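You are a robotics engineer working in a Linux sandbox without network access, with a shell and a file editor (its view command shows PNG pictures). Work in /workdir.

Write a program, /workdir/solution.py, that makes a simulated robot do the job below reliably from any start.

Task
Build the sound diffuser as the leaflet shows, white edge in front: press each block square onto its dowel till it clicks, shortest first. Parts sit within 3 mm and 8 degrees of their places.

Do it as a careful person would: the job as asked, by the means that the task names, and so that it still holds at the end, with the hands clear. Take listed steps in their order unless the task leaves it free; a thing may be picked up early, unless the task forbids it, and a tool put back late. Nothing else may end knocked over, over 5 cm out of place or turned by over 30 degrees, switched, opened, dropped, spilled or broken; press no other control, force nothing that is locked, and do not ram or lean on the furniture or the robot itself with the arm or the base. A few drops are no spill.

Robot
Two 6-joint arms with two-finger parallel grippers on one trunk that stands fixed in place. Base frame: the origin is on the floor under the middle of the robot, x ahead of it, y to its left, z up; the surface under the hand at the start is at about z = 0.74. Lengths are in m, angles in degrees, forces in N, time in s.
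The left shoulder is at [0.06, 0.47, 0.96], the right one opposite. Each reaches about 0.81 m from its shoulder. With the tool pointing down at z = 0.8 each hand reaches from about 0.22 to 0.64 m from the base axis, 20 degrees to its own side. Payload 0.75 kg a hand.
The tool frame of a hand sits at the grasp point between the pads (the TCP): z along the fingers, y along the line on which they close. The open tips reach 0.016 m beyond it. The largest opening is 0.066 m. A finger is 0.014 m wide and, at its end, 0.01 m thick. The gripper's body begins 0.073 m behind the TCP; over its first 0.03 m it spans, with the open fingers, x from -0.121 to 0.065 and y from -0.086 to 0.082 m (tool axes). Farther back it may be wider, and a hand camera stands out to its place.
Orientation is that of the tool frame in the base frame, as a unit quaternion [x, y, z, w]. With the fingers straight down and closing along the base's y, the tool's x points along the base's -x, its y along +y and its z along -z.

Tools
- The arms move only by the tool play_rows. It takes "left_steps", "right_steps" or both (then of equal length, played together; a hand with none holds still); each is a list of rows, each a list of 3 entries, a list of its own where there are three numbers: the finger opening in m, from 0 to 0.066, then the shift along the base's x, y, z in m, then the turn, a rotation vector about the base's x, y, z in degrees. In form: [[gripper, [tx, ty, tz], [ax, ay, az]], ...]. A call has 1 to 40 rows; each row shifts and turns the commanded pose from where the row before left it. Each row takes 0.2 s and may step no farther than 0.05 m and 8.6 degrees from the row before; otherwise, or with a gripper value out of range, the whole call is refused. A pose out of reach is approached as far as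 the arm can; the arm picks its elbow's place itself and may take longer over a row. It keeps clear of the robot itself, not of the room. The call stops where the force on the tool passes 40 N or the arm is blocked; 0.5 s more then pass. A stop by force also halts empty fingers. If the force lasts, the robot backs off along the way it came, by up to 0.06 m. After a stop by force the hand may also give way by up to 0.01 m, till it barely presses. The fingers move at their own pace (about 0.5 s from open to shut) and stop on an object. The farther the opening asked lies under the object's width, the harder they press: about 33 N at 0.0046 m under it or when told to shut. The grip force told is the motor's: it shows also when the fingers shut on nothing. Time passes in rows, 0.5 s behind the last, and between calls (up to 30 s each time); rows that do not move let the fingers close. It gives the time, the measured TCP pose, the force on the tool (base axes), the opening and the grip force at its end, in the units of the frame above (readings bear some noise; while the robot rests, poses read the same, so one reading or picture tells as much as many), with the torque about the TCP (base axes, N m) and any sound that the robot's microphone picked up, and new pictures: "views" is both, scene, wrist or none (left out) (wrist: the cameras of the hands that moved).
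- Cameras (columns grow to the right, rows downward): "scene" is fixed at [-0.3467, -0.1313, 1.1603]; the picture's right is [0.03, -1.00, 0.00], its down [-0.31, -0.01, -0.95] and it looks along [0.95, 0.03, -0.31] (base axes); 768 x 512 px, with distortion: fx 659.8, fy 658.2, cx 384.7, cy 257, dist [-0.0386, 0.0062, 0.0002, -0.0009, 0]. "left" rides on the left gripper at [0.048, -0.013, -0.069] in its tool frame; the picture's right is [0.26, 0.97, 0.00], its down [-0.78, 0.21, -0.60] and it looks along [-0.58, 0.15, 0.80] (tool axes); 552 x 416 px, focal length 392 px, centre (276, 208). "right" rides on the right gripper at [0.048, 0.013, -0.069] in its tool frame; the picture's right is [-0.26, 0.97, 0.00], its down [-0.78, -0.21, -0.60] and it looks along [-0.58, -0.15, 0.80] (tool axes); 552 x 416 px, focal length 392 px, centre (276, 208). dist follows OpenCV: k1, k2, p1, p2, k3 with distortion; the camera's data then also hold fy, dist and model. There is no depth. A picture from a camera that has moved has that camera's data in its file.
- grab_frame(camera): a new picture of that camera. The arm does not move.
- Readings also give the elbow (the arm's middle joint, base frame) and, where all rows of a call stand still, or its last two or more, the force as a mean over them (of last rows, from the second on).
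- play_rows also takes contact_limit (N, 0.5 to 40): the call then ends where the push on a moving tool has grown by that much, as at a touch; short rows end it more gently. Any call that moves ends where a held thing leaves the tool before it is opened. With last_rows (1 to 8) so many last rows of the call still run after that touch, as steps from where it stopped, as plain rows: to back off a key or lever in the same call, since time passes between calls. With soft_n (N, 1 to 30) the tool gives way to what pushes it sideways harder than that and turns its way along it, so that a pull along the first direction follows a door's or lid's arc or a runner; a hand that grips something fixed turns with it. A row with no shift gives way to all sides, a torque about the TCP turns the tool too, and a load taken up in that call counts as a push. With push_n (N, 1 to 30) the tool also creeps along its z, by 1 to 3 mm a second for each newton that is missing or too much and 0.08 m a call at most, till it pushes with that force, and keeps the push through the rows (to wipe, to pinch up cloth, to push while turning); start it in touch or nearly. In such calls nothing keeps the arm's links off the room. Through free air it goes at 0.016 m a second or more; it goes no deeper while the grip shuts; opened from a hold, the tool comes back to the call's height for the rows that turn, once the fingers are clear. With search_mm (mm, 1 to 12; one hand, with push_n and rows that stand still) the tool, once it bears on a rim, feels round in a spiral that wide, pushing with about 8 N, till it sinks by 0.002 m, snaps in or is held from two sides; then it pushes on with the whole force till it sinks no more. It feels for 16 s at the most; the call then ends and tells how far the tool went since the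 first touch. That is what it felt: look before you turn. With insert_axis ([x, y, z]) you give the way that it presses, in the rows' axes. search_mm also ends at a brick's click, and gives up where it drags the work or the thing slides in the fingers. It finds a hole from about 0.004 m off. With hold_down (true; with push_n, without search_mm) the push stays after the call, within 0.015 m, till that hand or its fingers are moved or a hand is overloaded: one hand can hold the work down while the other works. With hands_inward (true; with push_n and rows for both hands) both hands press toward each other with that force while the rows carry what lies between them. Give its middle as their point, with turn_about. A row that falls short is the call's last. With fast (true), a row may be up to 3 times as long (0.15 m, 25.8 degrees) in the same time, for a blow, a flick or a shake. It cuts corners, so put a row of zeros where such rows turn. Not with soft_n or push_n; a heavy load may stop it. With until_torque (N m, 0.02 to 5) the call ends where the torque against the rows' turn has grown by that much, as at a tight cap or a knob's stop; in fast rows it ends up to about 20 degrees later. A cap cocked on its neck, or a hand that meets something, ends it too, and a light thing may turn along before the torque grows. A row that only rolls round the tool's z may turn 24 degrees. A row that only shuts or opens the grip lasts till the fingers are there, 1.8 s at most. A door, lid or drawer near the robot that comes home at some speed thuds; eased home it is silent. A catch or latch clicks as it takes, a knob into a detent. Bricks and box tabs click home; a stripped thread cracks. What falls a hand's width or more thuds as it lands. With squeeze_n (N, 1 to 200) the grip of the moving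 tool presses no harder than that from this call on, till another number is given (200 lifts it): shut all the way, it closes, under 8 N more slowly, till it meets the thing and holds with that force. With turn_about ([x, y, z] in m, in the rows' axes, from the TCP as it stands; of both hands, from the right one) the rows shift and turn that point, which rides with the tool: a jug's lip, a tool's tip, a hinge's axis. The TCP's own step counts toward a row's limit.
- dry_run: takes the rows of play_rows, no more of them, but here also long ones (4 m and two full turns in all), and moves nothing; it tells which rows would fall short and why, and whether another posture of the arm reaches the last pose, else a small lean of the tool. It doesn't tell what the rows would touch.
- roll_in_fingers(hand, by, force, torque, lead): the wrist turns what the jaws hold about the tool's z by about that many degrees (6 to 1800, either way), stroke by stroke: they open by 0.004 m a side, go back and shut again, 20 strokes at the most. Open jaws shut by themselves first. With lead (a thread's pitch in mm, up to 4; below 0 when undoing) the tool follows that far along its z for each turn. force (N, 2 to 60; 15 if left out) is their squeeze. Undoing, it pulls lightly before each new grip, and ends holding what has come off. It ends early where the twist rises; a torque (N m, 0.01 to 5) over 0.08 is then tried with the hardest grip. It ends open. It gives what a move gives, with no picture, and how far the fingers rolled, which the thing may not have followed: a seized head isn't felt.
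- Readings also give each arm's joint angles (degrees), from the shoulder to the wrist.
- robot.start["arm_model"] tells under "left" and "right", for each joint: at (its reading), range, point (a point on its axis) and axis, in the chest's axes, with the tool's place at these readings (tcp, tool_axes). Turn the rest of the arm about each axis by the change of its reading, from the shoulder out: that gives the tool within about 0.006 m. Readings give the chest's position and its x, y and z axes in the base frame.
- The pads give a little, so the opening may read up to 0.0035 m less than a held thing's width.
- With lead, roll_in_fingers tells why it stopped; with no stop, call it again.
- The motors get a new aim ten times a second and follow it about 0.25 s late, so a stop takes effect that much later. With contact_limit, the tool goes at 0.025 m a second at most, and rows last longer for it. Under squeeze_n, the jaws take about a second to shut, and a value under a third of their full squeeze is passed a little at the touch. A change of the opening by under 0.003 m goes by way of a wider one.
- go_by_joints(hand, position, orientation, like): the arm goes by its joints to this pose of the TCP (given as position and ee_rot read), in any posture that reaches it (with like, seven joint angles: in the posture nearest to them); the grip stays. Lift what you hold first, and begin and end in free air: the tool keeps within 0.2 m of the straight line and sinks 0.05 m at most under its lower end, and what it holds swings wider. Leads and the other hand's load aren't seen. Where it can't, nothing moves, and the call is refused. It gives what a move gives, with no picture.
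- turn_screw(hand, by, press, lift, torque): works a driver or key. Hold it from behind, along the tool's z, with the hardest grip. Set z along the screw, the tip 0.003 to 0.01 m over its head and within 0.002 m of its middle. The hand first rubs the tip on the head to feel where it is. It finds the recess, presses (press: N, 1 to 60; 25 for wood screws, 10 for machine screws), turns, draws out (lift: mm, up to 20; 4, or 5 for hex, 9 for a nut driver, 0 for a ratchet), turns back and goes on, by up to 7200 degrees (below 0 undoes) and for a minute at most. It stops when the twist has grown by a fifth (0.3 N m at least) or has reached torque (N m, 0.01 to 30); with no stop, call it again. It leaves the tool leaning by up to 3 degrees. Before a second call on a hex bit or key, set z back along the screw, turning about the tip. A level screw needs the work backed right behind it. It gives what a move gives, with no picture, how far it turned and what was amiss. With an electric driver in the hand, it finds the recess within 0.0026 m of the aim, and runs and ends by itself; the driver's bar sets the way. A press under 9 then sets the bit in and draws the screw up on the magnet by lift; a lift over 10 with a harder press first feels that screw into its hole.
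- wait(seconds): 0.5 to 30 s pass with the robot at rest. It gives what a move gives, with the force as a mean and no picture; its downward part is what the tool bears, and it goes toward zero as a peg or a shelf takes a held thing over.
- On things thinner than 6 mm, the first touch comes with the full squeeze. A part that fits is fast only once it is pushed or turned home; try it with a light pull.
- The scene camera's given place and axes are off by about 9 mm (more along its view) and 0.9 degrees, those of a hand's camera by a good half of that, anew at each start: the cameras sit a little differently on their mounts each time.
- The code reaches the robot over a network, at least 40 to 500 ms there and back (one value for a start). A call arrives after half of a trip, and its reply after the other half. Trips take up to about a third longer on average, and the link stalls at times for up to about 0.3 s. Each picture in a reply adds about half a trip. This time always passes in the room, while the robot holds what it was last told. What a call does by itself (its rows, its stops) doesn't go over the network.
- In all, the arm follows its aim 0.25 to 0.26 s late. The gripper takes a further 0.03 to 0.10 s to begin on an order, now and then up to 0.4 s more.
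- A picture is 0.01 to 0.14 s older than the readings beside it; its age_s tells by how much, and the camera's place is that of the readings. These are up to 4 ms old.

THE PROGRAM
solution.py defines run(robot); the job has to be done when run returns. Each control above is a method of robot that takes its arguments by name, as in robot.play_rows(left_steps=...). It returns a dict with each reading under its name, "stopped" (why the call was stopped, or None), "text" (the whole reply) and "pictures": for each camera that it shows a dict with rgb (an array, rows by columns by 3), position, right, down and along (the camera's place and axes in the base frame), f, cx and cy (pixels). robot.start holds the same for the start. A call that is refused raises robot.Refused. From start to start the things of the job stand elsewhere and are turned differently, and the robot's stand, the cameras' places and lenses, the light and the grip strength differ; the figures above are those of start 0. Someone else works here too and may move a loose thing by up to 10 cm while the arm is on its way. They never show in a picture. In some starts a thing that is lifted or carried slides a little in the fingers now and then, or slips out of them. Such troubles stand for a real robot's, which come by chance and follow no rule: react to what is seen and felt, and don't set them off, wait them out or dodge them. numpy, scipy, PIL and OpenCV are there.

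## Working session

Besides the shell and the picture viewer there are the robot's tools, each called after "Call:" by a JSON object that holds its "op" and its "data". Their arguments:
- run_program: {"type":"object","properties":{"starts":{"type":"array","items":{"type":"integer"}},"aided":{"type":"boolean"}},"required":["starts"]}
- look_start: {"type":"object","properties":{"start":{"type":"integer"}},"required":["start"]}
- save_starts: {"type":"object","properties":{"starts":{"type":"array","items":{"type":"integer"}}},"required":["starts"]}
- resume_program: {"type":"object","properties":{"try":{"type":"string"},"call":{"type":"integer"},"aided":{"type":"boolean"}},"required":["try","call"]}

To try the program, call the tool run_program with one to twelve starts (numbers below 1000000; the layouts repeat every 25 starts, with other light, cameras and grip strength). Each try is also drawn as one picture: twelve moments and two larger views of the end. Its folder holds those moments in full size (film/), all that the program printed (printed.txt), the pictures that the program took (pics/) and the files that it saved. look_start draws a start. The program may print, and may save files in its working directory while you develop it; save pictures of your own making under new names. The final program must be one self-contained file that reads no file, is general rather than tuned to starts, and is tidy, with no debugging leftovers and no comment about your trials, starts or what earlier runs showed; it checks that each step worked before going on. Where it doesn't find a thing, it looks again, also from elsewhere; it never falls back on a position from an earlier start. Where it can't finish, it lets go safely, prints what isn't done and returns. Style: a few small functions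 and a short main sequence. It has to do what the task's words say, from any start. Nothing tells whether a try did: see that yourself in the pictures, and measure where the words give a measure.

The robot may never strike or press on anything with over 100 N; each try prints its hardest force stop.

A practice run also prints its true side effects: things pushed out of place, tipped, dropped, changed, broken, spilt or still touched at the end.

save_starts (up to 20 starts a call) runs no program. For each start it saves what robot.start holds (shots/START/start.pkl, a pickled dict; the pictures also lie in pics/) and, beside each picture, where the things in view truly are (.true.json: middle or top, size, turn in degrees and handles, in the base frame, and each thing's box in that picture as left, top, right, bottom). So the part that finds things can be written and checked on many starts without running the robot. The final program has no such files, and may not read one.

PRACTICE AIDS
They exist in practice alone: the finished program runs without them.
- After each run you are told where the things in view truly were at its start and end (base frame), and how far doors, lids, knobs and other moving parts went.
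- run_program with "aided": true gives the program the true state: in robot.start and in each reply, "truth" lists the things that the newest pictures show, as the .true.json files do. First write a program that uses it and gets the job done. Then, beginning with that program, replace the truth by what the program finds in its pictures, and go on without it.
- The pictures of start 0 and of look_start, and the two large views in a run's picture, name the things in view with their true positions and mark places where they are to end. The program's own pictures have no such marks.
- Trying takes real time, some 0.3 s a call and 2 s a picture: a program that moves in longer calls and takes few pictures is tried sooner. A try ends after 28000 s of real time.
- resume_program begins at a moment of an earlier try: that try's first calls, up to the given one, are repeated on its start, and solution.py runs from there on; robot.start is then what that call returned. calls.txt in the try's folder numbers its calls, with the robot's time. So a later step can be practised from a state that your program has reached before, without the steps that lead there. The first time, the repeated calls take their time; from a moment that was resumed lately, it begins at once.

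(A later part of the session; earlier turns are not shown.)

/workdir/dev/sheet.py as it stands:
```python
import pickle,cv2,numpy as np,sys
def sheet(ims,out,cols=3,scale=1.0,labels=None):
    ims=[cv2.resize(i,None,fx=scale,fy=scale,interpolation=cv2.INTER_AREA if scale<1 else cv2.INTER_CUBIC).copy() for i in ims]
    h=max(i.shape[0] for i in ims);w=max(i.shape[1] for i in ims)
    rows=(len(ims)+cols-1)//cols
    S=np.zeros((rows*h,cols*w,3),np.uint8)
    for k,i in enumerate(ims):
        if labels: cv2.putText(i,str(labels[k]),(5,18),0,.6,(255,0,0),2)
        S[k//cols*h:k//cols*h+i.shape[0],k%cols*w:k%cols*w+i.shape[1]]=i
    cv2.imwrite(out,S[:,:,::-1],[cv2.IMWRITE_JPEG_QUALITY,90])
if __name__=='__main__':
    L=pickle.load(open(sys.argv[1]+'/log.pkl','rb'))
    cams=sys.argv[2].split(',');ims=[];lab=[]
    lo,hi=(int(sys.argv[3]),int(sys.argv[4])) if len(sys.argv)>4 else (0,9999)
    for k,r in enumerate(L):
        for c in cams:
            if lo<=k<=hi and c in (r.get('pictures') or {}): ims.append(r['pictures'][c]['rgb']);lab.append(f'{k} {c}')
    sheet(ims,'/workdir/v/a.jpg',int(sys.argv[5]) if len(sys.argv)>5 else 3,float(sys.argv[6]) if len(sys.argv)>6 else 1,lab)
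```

```bash
cd /workdir && ls -la . src dev && cat src/a_shapes.py
```

```text
.:
total 44
drwxr-xr-x 10 agent agent 4096 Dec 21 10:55 .
drwxr-xr-x 22 root  root  4096 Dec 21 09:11 ..
drwx------  3 agent agent 4096 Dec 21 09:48 .config
drwxr-xr-x  3 agent agent 4096 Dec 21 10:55 dev
drwxr-xr-x  2 agent agent 4096 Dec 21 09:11 pics
drwxr-xr-x 18 agent agent 4096 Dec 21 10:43 runs
drwxr-xr-x 42 agent agent 4096 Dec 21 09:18 shots
-rw-r--r--  1 agent agent 1083 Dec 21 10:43 solution.py
drwxr-xr-x  2 agent agent 4096 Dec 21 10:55 src
drwxr-xr-x  3 agent agent 4096 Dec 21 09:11 start0
drwxr-xr-x  2 agent agent 4096 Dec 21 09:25 v

dev:
total 18356
drwxr-xr-x  3 agent agent     4096 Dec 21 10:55 .
drwxr-xr-x 10 agent agent     4096 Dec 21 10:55 ..
drwxr-xr-x  2 agent agent     4096 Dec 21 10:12 __pycache__
-rw-r--r--  1 agent agent     6026 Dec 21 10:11 arm1.py
-rw-r--r--  1 agent agent    13472 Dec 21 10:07 core1.py
-rw-r--r--  1 agent agent     4150 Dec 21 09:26 edge0.py
-rw-r--r--  1 agent agent     1225 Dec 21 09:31 fric.py
-rw-r--r--  1 agent agent     1851 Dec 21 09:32 fric2.py
-rw-r--r--  1 agent agent     1276 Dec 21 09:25 geo1.py
-rw-r--r--  1 agent agent     3237 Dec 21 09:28 geo2.py
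-rw-r--r--  1 agent agent 18506708 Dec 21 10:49 group.pkl
-rw-r--r--  1 agent agent     1251 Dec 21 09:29 kin0.py
-rw-r--r--  1 agent agent     1297 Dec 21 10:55 lib.py
-rw-r--r--  1 agent agent     1804 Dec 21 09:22 lib0.py
-rw-r--r--  1 agent agent     1704 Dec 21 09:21 reach.py
-rw-r--r--  1 agent agent     1094 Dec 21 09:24 sheet.py
-rw-r--r--  1 agent agent      304 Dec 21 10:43 show_out.py
-rw-r--r--  1 agent agent    59243 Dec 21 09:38 t1.pkl
-rw-r--r--  1 agent agent      767 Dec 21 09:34 t1.py
-rw-r--r--  1 agent agent      357 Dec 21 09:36 t2.py
-rw-r--r--  1 agent agent      944 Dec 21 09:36 t3.py
-rw-r--r--  1 agent agent      905 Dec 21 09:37 t4.py
-rw-r--r--  1 agent agent     2851 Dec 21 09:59 t5.py
-rw-r--r--  1 agent agent      342 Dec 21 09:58 t6.py
-rw-r--r--  1 agent agent     3328 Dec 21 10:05 t7.py
-rw-r--r--  1 agent agent    70520 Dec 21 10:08 t8.pkl
-rw-r--r--  1 agent agent     1079 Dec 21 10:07 t8.py
-rw-r--r--  1 agent agent     1276 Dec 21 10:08 t9.py
-rw-r--r--  1 agent agent     1937 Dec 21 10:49 t_col.py
-rw-r--r--  1 agent agent      432 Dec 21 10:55 t_glob.py
-rw-r--r--  1 agent agent     1727 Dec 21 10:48 t_group.py
-rw-r--r--  1 agent agent     2749 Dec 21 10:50 t_inv.py
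-rw-r--r--  1 agent agent      566 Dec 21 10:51 t_inv2.py
-rw-r--r--  1 agent agent     1095 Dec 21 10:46 t_ortho.py
-rw-r--r--  1 agent agent      840 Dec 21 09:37 util.py

src:
total 40
drwxr-xr-x  2 agent agent  4096 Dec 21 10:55 .
drwxr-xr-x 10 agent agent  4096 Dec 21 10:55 ..
-rw-r--r--  1 agent agent  7289 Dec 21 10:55 a_shapes.py
-rw-r--r--  1 agent agent 11987 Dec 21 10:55 b_vision.py
-rw-r--r--  1 agent agent  8915 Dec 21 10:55 c_arm.py
"""Builds the sound diffuser: each block is pressed onto its dowel as the leaflet shows, shortest first.

Things are found by fitting their edges to the hand cameras' pictures, and the same fits measure each arm's
errors. The arm nearer to the base builds; the other one passes it the blocks that it can't reach.
"""
from collections import namedtuple
from itertools import product

import cv2
import numpy as np
from scipy.optimize import least_squares
from scipy.spatial.transform import Rotation

inv, norm, rad = np.linalg.inv, np.linalg.norm, np.radians

# The leaflet's view from above, with the white edge at the bottom.
LEAFLET = """tall  low   short low
             short tall  long  tall
             long  -     low   long
             low   short tall  short"""
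PLAN = {(row, column): kind for row, line in enumerate(LEAFLET.splitlines())
        for column, kind in enumerate(line.split()) if kind != "-"}
HEIGHT = {"short": 0.025, "low": 0.05, "tall": 0.075, "long": 0.1}
REDNESS = {"short": (-0.15, 0.43), "low": (0.3, 3), "tall": (-3, -0.12), "long": (-0.15, 0.46)}  # log(red / green)
SIDE, PITCH, PLATE, DOWEL = 0.038, 0.04, 0.028, 0.014
TABLE, TRAY_TOP, TRAY_HALF = 0.74, 0.749, 0.129
OPEN, GAPE, AJAR = 0.066, 0.056, 0.046
HERE, DOWN = np.eye(4), np.array([0, 0, -1, 0, 0, 0.0])


class Mishap(Exception):
    """A step didn't work."""


# Poses

def frame(place=(0, 0, 0), turn=np.eye(3)):
    pose = np.eye(4)
    pose[:3, :3], pose[:3, 3] = turn, place
    return pose


def twist(x):
    return frame(x[:3], cv2.Rodrigues(np.array(x[3:], float))[0])


def untwist(pose):
    return np.r_[pose[:3, 3], Rotation.from_matrix(pose[:3, :3]).as_rotvec()]


def level(x, y, z, yaw=0.0):
    return twist([x, y, z, 0, 0, yaw])


def raised(pose, by):
    return level(0, 0, by) @ pose


def heading(pose):
    return np.arctan2(pose[1, 0], pose[0, 0])


def wrapped(angle, period=2 * np.pi):
    return (angle + period / 2) % period - period / 2


def apply(pose, points):
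    return np.asarray(points) @ pose[:3, :3].T + pose[:3, 3]


def gap(goal, pose):
    """The shift and the turn, in the robot's axes, that lead from a pose to a goal."""
    return np.r_[goal[:3, 3] - pose[:3, 3], untwist(goal @ inv(pose))[3:]]


def moved(pose, way):
    return frame(pose[:3, 3] + way[:3], twist(way)[:3, :3] @ pose[:3, :3])


def hand_pose(place, bearing, lean=0.0):
    """Fingers down, the camera looking along the bearing, the tips leant that way too."""
    return level(*place, bearing) @ twist([0, 0, 0, 0, np.pi - lean, 0])


def seat(cell):
    return level((cell[1] - 1.5) * PITCH, (1.5 - cell[0]) * PITCH, PLATE)


# Shapes. A thing is a list of parts, each a shape with its pose.

class Solid:
    """A convex stack of rings. One with a tint shows only its silhouette, and has more of it than its background."""

    def __init__(self, rings, tint=(0, 0, 0)):
        n = len(rings[0])
        self.corners, self.tint = np.vstack(rings), tint
        faces = [list(range(n))[::-1], [len(self.corners) - n + i for i in range(n)]]
        faces += [[k + i, k + (i + 1) % n, k + n + (i + 1) % n, k + n + i]
                  for k in range(0, len(self.corners) - n, n) for i in range(n)]
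        a, b, c = (self.corners[[face[i] for face in faces]] for i in range(3))
        self.normals = np.cross(b - a, c - b)
        self.normals /= norm(self.normals, axis=1)[:, None]
        self.offsets = (self.normals * a).sum(1)
        owner = {(face[i - 1], face[i]): k for k, face in enumerate(faces) for i in range(len(face))}
        self.edges = np.array([(i, j, k, owner[j, i]) for (i, j), k in owner.items() if i < j])

    def outline(self, eye):
        """The ends of the edges that show from the eye."""
        left, right = (self.normals @ eye > self.offsets)[self.edges[:, 2:]].T
        creases = left & right & (not any(self.tint))
        return self.corners[np.vstack([self.edges[left & ~right | creases, :2], self.edges[right & ~left, 1::-1]])]

    def hides(self, eye, points):
        rate = (points - eye) @ self.normals.T
        reach = (self.offsets - 2e-4 - self.normals @ eye) / np.where(rate == 0, 1e-12, rate)
        return np.where(rate < 0, reach, 0).max(1) < np.where(rate >= 0, reach, 1).min(1).clip(max=1)


class Wires:
    """Bare edges, for a thing that is always seen from the same side."""
    tint = (0, 0, 0)

    def __init__(self, ends):
        self.ends = np.array(ends)

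    def outline(self, eye):
        return self.ends

    def hides(self, eye, points):
        return np.zeros(len(points), bool)


def box(x, y, z, tint=(0, 0, 0)):
    return Solid([[(x[0], y[0], h), (x[1], y[0], h), (x[1], y[1], h), (x[0], y[1], h)] for h in z], tint)


def ring(radius, z):
    around = np.linspace(0, 2 * np.pi, 16, endpoint=False)
    return np.c_[radius * np.cos(around), radius * np.sin(around), np.full(16, z)]


BLOCK = {kind: box((-SIDE / 2, SIDE / 2), (-SIDE / 2, SIDE / 2), (0, height)) for kind, height in HEIGHT.items()}
PEG = Solid([ring(0.004, 0), ring(0.004, DOWEL - 0.002), ring(0.0026, DOWEL)], (1, 0, -1))
BOARD = box((-0.089, 0.089), (-0.089, 0.089), (0, PLATE))
WHITE_EDGE = box((-0.09, 0.09), (-0.091, -0.0838), (0.0265, 0.0283), (1, 1, 1))
TRAY = box((-TRAY_HALF, TRAY_HALF), (-TRAY_HALF, TRAY_HALF), (0, TRAY_TOP - TABLE))
FINGER = np.array([(8.8, 0, 17.5), (-1.6, 0, 17.5), (19.8, 5.8, -40), (-21.7, 5.8, -40), (20, 27.7, -40),
                   (2.2, 1.8, -0.3), (10.1, 5.8, -40), (-12.1, 5.8, -40)]) / 1000
FINGER_EDGES = [[0, 1], [0, 2], [1, 3], [0, 4], [5, 6], [5, 7]]


def base_parts(built):
    return [(BOARD, HERE), (WHITE_EDGE, HERE)] + [(BLOCK[kind] if cell in built else PEG, seat(cell))
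                                                  for cell, kind in PLAN.items()]


def placed(parts, pose):
    return [(shape, pose @ at) for shape, at in parts]


def fingers(opening):
    return [(FINGER + (0, opening / 2, 0)) * (1, side, 1) for side in (-1, 1)]


def hand_points(opening):
    """Points on the fingers and the gripper's body, in the tool frame."""
    points = list(product(np.linspace(-0.121, 0.065, 8), np.linspace(-0.086, 0.086, 8), (-0.073, -0.11)))
    for back, across, out, side in product(np.linspace(0, 0.09, 13), (-1, 0, 1), (0, 0.5, 1), (-1, 1)):
        width, thickness = 0.007 + 0.25 * back, max(0.01, 0.004 + 0.42 * back)
        points.append((0.002 + across * width, side * (opening / 2 + out * thickness), 0.0175 - back))
    return np.array(points)


class Ground:
    """The height of what stands on the bench."""

    def __init__(self, parts, floor):
        rows = []
        for shape, pose in parts:
            corners = apply(pose, shape.corners)
            (x, y), (length, width), angle = cv2.minAreaRect(np.float32(corners[:, :2]))
            rows.append((x, y, np.cos(rad(angle)), np.sin(rad(angle)), length / 2, width / 2, corners[:, 2].max()))
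        self.columns, self.floor = np.reshape(rows, (-1, 7)).T, floor

    def headroom(self, points, margin):
        x, y, cos, sin, length, width, top = self.columns
        dx, dy = points[:, :1] - x, points[:, 1:2] - y
        over = (abs(dx * cos + dy * sin) < length + margin) & (abs(dy * cos - dx * sin) < width + margin)
        return (points[:, 2] - (over * top).max(1, initial=self.floor)).min()
```

```bash
cd /workdir && cat src/b_vision.py
```

```text
# Seeing

Fit = namedtuple("Fit", "pose quality count information")


class View:
    """A picture with its camera's pose, and a mask of where the fingers don't cover it."""

    def __init__(self, picture, pose):
        self.f, self.centre = picture["f"], np.array([picture["cx"], picture["cy"]]) - 0.5
        self.rgb, self.pose = np.ascontiguousarray(picture["rgb"]), pose
        self.image = cv2.GaussianBlur(np.float32(self.rgb), (0, 0), 0.7)
        self.clear = np.zeros(self.rgb.shape[:2], np.uint8)
        self.clear[3:-3, 3:-3] = 1

    def mask_fingers(self, tool, opening):
        for finger in fingers(opening):
            tip, back = finger[[0, 1, 0]], finger[[2, 3, 4]]
            corners = self.pixels(apply(tool, np.vstack([tip, tip + 1.3 * (back - tip)])))
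            hull = cv2.convexHull(np.int32(np.clip(corners, -5000, 5000)))
            cv2.fillConvexPoly(self.clear, hull, 0)
            cv2.polylines(self.clear, [hull], True, 0, 7)

    def pixels(self, points):
        seen = (points - self.pose[:3, 3]) @ self.pose[:3, :3]
        return seen[..., :2] / np.maximum(seen[..., 2:], 1e-3) * self.f + self.centre

    def indices(self, pixels):
        return tuple(np.clip(pixels[..., 1 - i] + 0.5, 0, self.clear.shape[i] - 1).astype(int) for i in (0, 1))

    def shows(self, points, others=()):
        seen = self.clear[self.indices(self.pixels(points))] > 0
        for shape, pose in others:
            seen[seen] = ~shape.hides(apply(inv(pose), self.pose[:3, 3]), apply(inv(pose), points[seen]))
        return seen

    def colours(self, points):
        return self.image[self.indices(self.pixels(points))] + 5

    def across(self, points, directions):
        """The pixels of points on edges, and the edges' unit normals in the picture."""
        at = self.pixels(points)
        along = self.pixels(points + 1e-4 * directions) - at
        return at, along[..., ::-1] * (-1, 1) / (norm(along, axis=-1, keepdims=True) + 1e-12)

    def edge_points(self, parts, pose, spacing):
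        """Points on the edges that a thing turns to the camera, with their directions and tints, in its own frame."""
        eye = apply(inv(pose), self.pose[:3, 3])
        ends = [apply(at, shape.outline(apply(inv(at), eye))) for shape, at in parts]
        owner = np.repeat(np.arange(len(parts)), [len(e) for e in ends])
        ends = np.vstack(ends)
        span = norm(np.diff(self.pixels(apply(pose, ends)), axis=1)[:, 0], axis=1)
        marks = np.r_[0, np.cumsum(np.minimum(span, 1000))]
        share = np.interp(np.arange(spacing / 2, marks[-1], spacing), marks, np.arange(len(marks)))
        index = np.minimum(share.astype(int), len(ends) - 1)
        directions = (ends[:, 1] - ends[:, 0])[index]
        points = ends[index, 0] + directions * (share - index)[:, None]
        keep = np.ones(len(points), bool)
        for k, (shape, at) in enumerate(parts):
            test = keep & (owner[index] != k)
            keep[test] = ~shape.hides(apply(inv(at), eye), apply(inv(at), points[test]))
        tints = np.array([shape.tint for shape, _ in parts])[owner[index]]
        return points[keep], (directions / norm(directions, axis=1)[:, None])[keep], tints[keep]

    def edge_offsets(self, at, normals, tints, radius):
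        """For each pixel: how far along its normal the colour edges lie, and how distinct they are."""
        steps = np.arange(-radius - 1.5, radius + 1.6, 0.5)
        profile = []
        for side in (-1.2, 0, 1.2):
            grid = np.float32((at + side * normals[:, ::-1] * (1, -1))[:, None] + steps[:, None] * normals[:, None])
            profile.append(cv2.remap(self.image, grid, None, cv2.INTER_LINEAR, borderMode=cv2.BORDER_REPLICATE))
        mean = np.mean(profile, 0)
        change = mean[:, 2:] - mean[:, :-2]
        slope = norm(change, axis=2)
        expected = (change[:, 1:-1] * tints[:, None]).sum(2) <= 0
        sideways = norm((profile[2] - profile[0])[:, 2:-2], axis=2) / 2.4
        a, b, c = slope[:, :-2], slope[:, 1:-1], slope[:, 2:]
        offsets = steps[2:-2] + 0.25 * np.clip((a - c) / np.minimum(a - 2 * b + c, -1e-6), -1, 1)
        contrast = b / (2.0 + 0.02 * mean[:, 2:-2].mean(2))
        return offsets, ((b > a) & (b >= c) & (sideways < 0.6 * b) & expected) * contrast ** 2 / (4 + contrast ** 2)

    def edge_maps(self, blur):
        """For each of eight edge directions, how near a pixel is to such an edge."""
        xx = yy = xy = 0
        for channel in cv2.split(self.image):
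            gx, gy = (cv2.Sobel(np.sqrt(channel + 8), cv2.CV_32F, 1 - i, i, scale=2) for i in (0, 1))
            xx, yy, xy = xx + gx * gx, yy + gy * gy, xy + gx * gy
        angle, strength = 0.5 * np.arctan2(2 * xy, xx - yy), (xx + yy) / (xx + yy + 25)
        disc = cv2.getStructuringElement(cv2.MORPH_ELLIPSE, (2 * blur + 1,) * 2)
        maps = [cv2.blur(cv2.dilate(strength * abs(np.cos(angle - k * np.pi / 8)) ** 16, disc), (blur | 1,) * 2)
                for k in range(8)]
        clutter = sum(maps) / 16
        return np.array([np.where(self.clear > 0, 100 * (m - clutter), 8).astype(np.int8) for m in maps])


def fit(view, parts, guess, spread, others=(), radii=(10, 6, 4, 2, 2)):
    """Fits a thing's edges to the picture, about a guess of that spread. The quality is the share of edges found."""
    pose, prior = guess, np.diag(1 / np.square(spread))
    for radius in radii:
        edges = view.edge_points(parts, pose, 3 if radius < 4 else 5)
        seen = view.shows(apply(pose, edges[0]), others)
        if seen.sum() < 12:
            return Fit(guess, 0.0, 0, np.zeros((6, 6)))
        points, directions, tints = (part[seen] for part in edges)
        start, normals = view.across(apply(pose, points), directions @ pose[:3, :3].T)
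        offsets, strength = view.edge_offsets(start, normals, tints, radius)

        def shift(trial):
            return ((view.pixels(apply(trial, points)) - start) * normals).sum(1)

        slopes = np.array([shift(pose @ twist(1e-5 * axis)) for axis in np.eye(6)]).T / 1e-5
        for width in radius * np.array([0.6, 0.5, 0.4, 0.3, 0.25]):
            gaps = offsets - shift(pose)[:, None]
            belief = strength * np.exp(-0.5 * np.minimum((gaps / width) ** 2, 50))
            belief /= belief.sum(1, keepdims=True) + 0.15
            scale = 1 / (6 * max(width, 0.5) ** 2)
            information = scale * (slopes.T * belief.sum(1)) @ slopes
            pull = scale * slopes.T @ (belief * gaps).sum(1) - prior @ untwist(inv(guess) @ pose)
            pose = pose @ twist(np.linalg.solve(information + prior, pull))
    found = np.minimum(1, 2 * strength * (abs(offsets - shift(pose)[:, None]) < 1)).max(1)
    return Fit(pose, found.mean(), len(points), information)


def sweep(view, maps, points, directions, places, yaws, count):
    """The level poses, over a grid of places and turns, at which these edges best match the picture."""
    def score(part, turn):
        at, normals = view.across(part[:, None] + apply(turn, points), apply(turn, directions))
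        bins = np.rint(np.arctan2(normals[..., 1], normals[..., 0]) * 8 / np.pi).astype(int) % 8
        return maps[(bins, *view.indices(at))].mean(1)

    chunks = np.array_split(places, len(places) * len(points) // 4000 + 1)
    scores = [np.concatenate([score(part, level(0, 0, 0, yaw)) for part in chunks]) for yaw in yaws]
    best, turns = np.max(scores, 0), np.argmax(scores, 0)
    found = []
    while len(found) < count and best.max(initial=0) > 0:
        k = best.argmax()
        found.append((best[k], level(*places[k], yaws[turns[k]])))
        best[norm(places - places[k], axis=1) < 0.013] = 0
    return found


def grid_around(centre, reach, step):
    marks = np.arange(-reach, reach + 1e-6, step)
    return np.array([(x, y, 0) for x in marks for y in marks if np.hypot(x, y) <= reach]) + centre


def locate(view, parts, near, reach, swing, others=()):
    """Searches for a large thing within a reach and a swing (in degrees) of a pose."""
    points, directions, _ = view.edge_points(parts, near, 5)
    some = np.linspace(0, len(points) - 1, 120).astype(int)
    step, blur = (0.005, 4) if reach < 0.08 else (0.008, 6)
    places, yaws = grid_around(near[:3, 3], reach, step), heading(near) + rad(np.arange(-swing, swing + 1, blur - 1))
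    guesses = sweep(view, view.edge_maps(blur), points[some], directions[some], places, yaws, blur)
    fits = [fit(view, parts, guess, [0.01] * 3 + [0.05] * 3, others, (14, 10, 6, 4, 2, 2)) for _, guess in guesses]
    return max(fits + [Fit(near, 0.0, 0, None)], key=lambda found: found.quality * min(found.count, 200))


def find_mount(picture, nominal, opening):
    """The hand camera's pose in the tool frame, from where the fingers show in its picture."""
    view = View(picture, nominal)
    parts = [(Wires([finger[edge] for finger in fingers(opening) for edge in FINGER_EDGES]), HERE)]
    points, directions, _ = view.edge_points(parts, HERE, 10)
    seen, marks = view.shows(points), np.arange(-0.009, 0.0091, 0.001)
    shifts = np.array(list(product(marks, marks, 2 * marks))) @ nominal[:3, :3].T
    _, guess = sweep(view, view.edge_maps(3), points[seen], directions[seen], shifts, [0.0], 1)[0]
    return inv(fit(view, parts, guess, [0.003] * 3 + [0.005] * 3, radii=(6, 4, 2, 2)).pose) @ nominal


def has_colour(view, kind, pose, others=()):
    """Whether the most strongly coloured of the faces in view has the colour of this kind of block."""
    shape, half = BLOCK[kind], np.array([SIDE, SIDE, HEIGHT[kind]]) / 2
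    sight, redness = apply(inv(pose), view.pose[:3, 3]) - half * (0, 0, 1), []
    for normal in shape.normals[shape.normals @ sight > 0.25 * norm(sight)]:
        patch = np.array(list(product((-0.6, 0, 0.6), repeat=3))) * (1 - abs(normal)) + normal
        points = apply(pose, half * (patch + (0, 0, 1)))
        colours = view.colours(points[view.shows(points, others)])
        if len(colours) > 8:
            redness.append(np.log(np.median(colours[:, 0] / colours[:, 1])))
    return bool(redness) and REDNESS[kind][0] < max(redness, key=lambda r: abs(r - 0.1)) < REDNESS[kind][1]


def top_edges(kind, posture):
    """Points on the edges of a block's upper face and their directions, the block's footprint being at the origin."""
    corners = apply(posture, BLOCK[kind].corners)
    x, y, z = corners.max(0)
    starts = np.array([(-x, -y, z), (x, -y, z), (x, y, z), (-x, y, z)])
    sides = np.roll(starts, -1, 0) - starts
    points = np.vstack([starts + share * sides for share in (0.12, 0.37, 0.63, 0.88)])
    return points, np.tile(sides / norm(sides, axis=1)[:, None], (4, 1))


def spot_blocks(view, kinds, near, reach, others):
    """The blocks of these kinds that the picture shows within reach of a place, each as a kind and a pose."""
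    maps, guesses, found = view.edge_maps(3), [], []
    step = np.clip(norm(near - view.pose[:3, 3]) / 90, 0.002, 0.004)
    for kind in kinds:
        points, directions = top_edges(kind, HERE)
        places = grid_around(np.r_[near[:2], TRAY_TOP - 0.002], reach, step)
        places = places[view.shows(places + points.mean(0), others)]
        guesses += [(score, kind, pose) for score, pose
                    in sweep(view, maps, points, directions, places, rad(np.arange(0, 90, 6)), 12) if score > 30]
    for _, kind, guess in sorted(guesses, key=lambda guess: -guess[0]):
        known = others + [(BLOCK[other], pose) for other, pose in found]
        top = apply(guess, top_edges(kind, HERE)[0])
        if view.shows(top, known).mean() > 0.8 and has_colour(view, kind, guess, known):
            block = fit(view, [(BLOCK[kind], HERE)], guess, [0.005] * 3 + [0.01, 0.01, 0.1], known, (8, 5, 3, 2, 2))
            crowded = any(norm(block.pose[:2, 3] - pose[:2, 3]) < 0.9 * SIDE for _, pose in found)
            if block.quality > 0.72 and abs(block.pose[2, 3] - TRAY_TOP + 0.004) < 0.014 and not crowded:
                found.append((kind, block.pose))
    return found
```

```bash
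cd /workdir && cat src/c_arm.py && cat dev/lib.py
```

```text
# Moving

JOINTS = [0, 1, 3, 4, 5, 6]
PLAY = rad([0.22, 0.8, 0.36, 0.03, 0.03, 0.1])  # how far friction holds each joint behind its command
ERROR_SPREAD = np.r_[rad([1, 0.8, 0.8, 2, 1.5, 2.5]), [0.001] * 3, [0.005] * 3]
LINK, HAND, STRETCH = 0.303, 0.2, 0.585


class Arm:
    """One arm, moved and read in true poses: its joints' offsets and its camera's mount are measured."""

    def __init__(self, robot, side):
        self.robot, self.side, self.reply = robot, side, robot.start
        model, chest = robot.start["arm_model"][side], np.array(robot.start["chest position"])
        self.zero, self.points = rad(model["at"])[JOINTS], np.array(model["point"])[JOINTS] + chest
        self.axes = np.array([axis / norm(axis) for axis in np.array(model["axis"])[JOINTS]])
        self.home = frame(model["tcp"] + chest, Rotation.from_matrix(np.transpose(model["tool_axes"])).as_matrix())
        self.shoulder, self.errors, self.calibrated = self.points[1], np.zeros(12), False
        self.lag, self.grip, self.load, self.held, self.clicked = np.zeros(6), OPEN, None, None, False
        self.angles = self.read_angles()
        picture = robot.start["pictures"][side]
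        axes = Rotation.from_matrix(np.transpose([picture[name] for name in ("right", "down", "along")]))
        nominal = inv(self.tool()) @ frame(picture["position"], axes.as_matrix())
        self.mount = find_mount(picture, nominal, self.reading("gripper_width"))

    def forward(self, angles):
        """The tool's pose at these joint angles, and its Jacobian."""
        pose, axes, points = HERE, [], []
        for angle, point, axis in zip(angles - self.zero, self.points, self.axes):
            axes.append(pose[:3, :3] @ axis)
            points.append(apply(pose, point))
            turn = cv2.Rodrigues(axis * angle)[0]
            pose = pose @ frame(point - turn @ point, turn)
        pose = pose @ self.home
        return pose, np.hstack([np.cross(axes, pose[:3, 3] - np.array(points)), axes]).T

    def inverse(self, goal, angles):
        for _ in range(40):
            pose, jacobian = self.forward(angles)
            step = np.linalg.solve(jacobian.T @ jacobian + 1e-5 * np.eye(6), jacobian.T @ gap(goal, pose))
            angles = angles + step / max(1, abs(step).max() / 0.3)
            if abs(step).max() < 1e-4:
                break
        return angles

    def reading(self, name):
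        return self.reply[f"{self.side}_{name}"]

    def read_angles(self):
        read = frame(self.reading("position"), Rotation.from_quat(self.reading("ee_rot")).as_matrix())
        return self.inverse(read, rad(self.reading("joint angles"))[JOINTS])

    def tool(self, angles=None, errors=None):
        angles, errors = self.angles if angles is None else angles, self.errors if errors is None else errors
        return self.forward(angles + errors[:6])[0] @ twist(errors[6:])

    def wrist(self, pose):
        """From the shoulder to the wrist."""
        return pose[:3, 3] - HAND * pose[:3, 2] - self.shoulder

    def azimuth(self, pose):
        return np.arctan2(*self.wrist(pose)[1::-1])

    def roll(self, pose):
        """How far the camera looks to the left of the line from the shoulder."""
        return wrapped(np.arctan2(-pose[0, 1], pose[1, 1]) - self.azimuth(pose))

    def reaches(self, pose):
        wrist = self.wrist(pose)
        if not 0.25 < norm(wrist) < STRETCH or norm((wrist + self.shoulder)[:2]) < 0.2:
            return False
        slope = np.arcsin(wrist[2] / norm(wrist)) - np.arccos(norm(wrist) / (2 * LINK))
        forearm = np.r_[np.cos(slope) * wrist[:2] / norm(wrist[:2]), np.sin(slope)]
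        return rad(18) < np.arccos(forearm @ pose[:3, 2]) < rad(120) and abs(self.roll(pose)) < rad(140)

    def drawn_in(self, pose):
        """The pose, shifted level toward the shoulder as far as is needed to reach it."""
        wrist = self.wrist(pose)
        share = np.sqrt(max((STRETCH + 0.007) ** 2 - wrist[2] ** 2, 0)) / norm(wrist[:2])
        return level(*wrist[:2] * min(share - 1, 0), 0) @ pose

    def play(self, steps, **options):
        rows = [[self.grip, step[:3].tolist(), np.degrees(step[3:]).tolist()] for step in steps]
        self.reply = self.robot.play_rows(**{f"{self.side}_steps": rows}, **options)
        self.angles = self.read_angles()
        self.clicked |= any(sound in str(self.reply.get("heard")) for sound in ("snap", "click"))
        if self.load and abs(self.reading("gripper_width") - SIDE) > 0.006:
            self.load = None
            raise Mishap("the block is not in the fingers")
        if self.reply["stopped"]:
            self.lag = np.zeros(6)
            raise Mishap(self.reply["stopped"])

    def follow(self, poses, pace=0.03, rest=0, **options):
        """Moves through the poses. A joint that turns back is first led across its play."""
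        angles, steps = self.angles, []
        aim = self.forward(angles + self.lag)[0]
        for pose in poses:
            goal = self.drawn_in(pose) @ inv(twist(self.errors[6:]))
            start, angles = angles, self.inverse(goal, angles + self.errors[:6]) - self.errors[:6]
            lag = np.where(abs(angles - start) > rad(0.08), np.sign(angles - start) * PLAY, self.lag)
            for stop in [start, angles] if not steps and (lag != self.lag).any() else [angles]:
                last, aim = aim, self.forward(stop + lag)[0]
                way = gap(aim, last)
                count = int(max(norm(way[:3]) / (0.03 if stop is start else pace), norm(way[3:]) / rad(7.5))) + 1
                steps += [way / count] * count
            self.lag = lag
        steps += [np.zeros(6)] * rest
        while len(steps) > 40:
            self.play(steps[:35])
            steps = steps[35:]
        self.play(steps, **options)

    def set_grip(self, opening):
        self.grip = opening
        self.play([np.zeros(6)] * 3)

    def view(self):
        if self.side not in (self.reply.get("pictures") or {}):
            self.play([np.zeros(6)], views="wrist")
        view = View(self.reply["pictures"][self.side], self.tool() @ self.mount)
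        view.mask_fingers(self.tool(), self.reading("gripper_width"))
        return view

    def carried(self):
        return [(BLOCK[self.load], self.tool() @ self.held)] if self.load else []

    def outer_points(self):
        points = hand_points(max(self.grip, self.reading("gripper_width")))
        if self.load:
            corners = BLOCK[self.load].corners
            points = np.vstack([points, apply(self.held, (corners + corners[:, None]).reshape(-1, 3) / 2)])
        return points

    def travel(self, goal, ground, clearance=0.018, **options):
        """Goes over what stands in the way, to the goal or as near above it as is clear."""
        start, goal, points = self.tool(), self.drawn_in(goal), self.outer_points()
        swing = self.roll(goal) - self.roll(start) + self.azimuth(goal) - self.azimuth(start)
        way = gap(moved(goal, np.r_[0, 0, 0, 0, 0, -swing]), start)
        count = int(max(norm(way[:3]) / 0.025, (norm(way[3:]) + abs(swing)) / rad(7))) + 2
        poses = [self.drawn_in(moved(moved(start, share * way), np.r_[0, 0, 0, 0, 0, share * swing]))
                 for share in np.linspace(0, 1, count)]
        line = np.array([pose[2, 3] for pose in poses])
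        least = line + [clearance - ground.headroom(apply(pose, points), 0.014) for pose in poses]
        spread = np.max([least, np.r_[least[1:], 0], np.r_[0, least[:-1]]], 0)
        hump = np.minimum(np.maximum.accumulate(spread), np.maximum.accumulate(spread[::-1])[::-1])
        path = [raised(pose, max(lift, 0)) for pose, lift in zip(poses, hump - line)]
        path = path[:1] * 2 * int(hump[0] > line[0]) + path[1:] + [raised(goal, max(least[-1] - line[-1], 0))]
        self.follow(path, rest=1, **options)
        if norm(gap(self.drawn_in(path[-1]), self.tool())[:3]) > 0.03:
            raise Mishap(f"the {self.side} arm fell short")

    def calibrate(self, sightings, target, freedom):
        """Fits the errors to sightings (joint angles, fit in the tool frame) of a level thing. Gives its pose."""
        floor = np.diag(np.square([0.0005] * 3 + [0.003] * 3))
        weights = [np.linalg.cholesky(inv(inv(seen.information + np.eye(6)) + floor)).T for _, seen in sightings]
        spread = np.r_[ERROR_SPREAD, freedom, freedom, 0.0005, 4 * freedom]

        def misfit(x):
            back = inv(target @ level(*(x * spread)[12:]))
            return np.concatenate([x] + [weight @ untwist(back @ self.tool(angles, (x * spread)[:12]) @ seen.pose)
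                                         for (angles, seen), weight in zip(sightings, weights)])

        start = np.r_[self.errors / ERROR_SPREAD, np.zeros(4)]
        x = least_squares(misfit, start, loss="soft_l1", f_scale=2, ftol=1e-4, max_nfev=20).x * spread
        self.errors = x[:12]
        return target @ level(*x[12:])
import sys,glob,pickle,json,time,os
sys.path.insert(0,'/workdir/dev')
from sheet import sheet
def source(): return '\n\n'.join(open(f).read() for f in sorted(glob.glob('/workdir/src/[a-y]_*.py')))
exec(compile(source(),'all_src','exec'))
np.set_printoptions(precision=2,suppress=True,linewidth=200)
def things(s):
    th={}
    for c in ['scene','left','right']:
        for t in json.load(open(f'/workdir/shots/{s}/pics/000_{c}.true.json'))['things']: th[tuple(t['centre'])]=t
    return list(th.values())
def truth(s):
    T=things(s);b=[t for t in T if 'base' in t['name']][0]
    return level(*b['centre'][:2],TABLE,rad(b['yaw'])),[(t['name'].split()[0],level(*t['centre'][:2],TRAY_TOP,rad(t['yaw']))) for t in T if t['name'].split()[0] in HEIGHT]
class Rb:
    def __init__(s,n): s.start=pickle.load(open(f'/workdir/shots/{n}/start.pkl','rb'))
def overlay(view,items,scale=1,colors=[(255,0,255),(0,255,0),(255,255,0)]):
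    im=cv2.resize(view.rgb,None,fx=scale,fy=scale,interpolation=cv2.INTER_CUBIC)
    for k,it in enumerate(items):
        parts,pose=it[:2];others=it[2] if len(it)>2 else ()
        P=apply(pose,view.edge_points(parts,pose,3)[0]);P=P[view.shows(P,others)]
        for u in view.pixels(P): im[int((u[1]+.5)*scale),int((u[0]+.5)*scale)]=colors[k%len(colors)]
    return im
```

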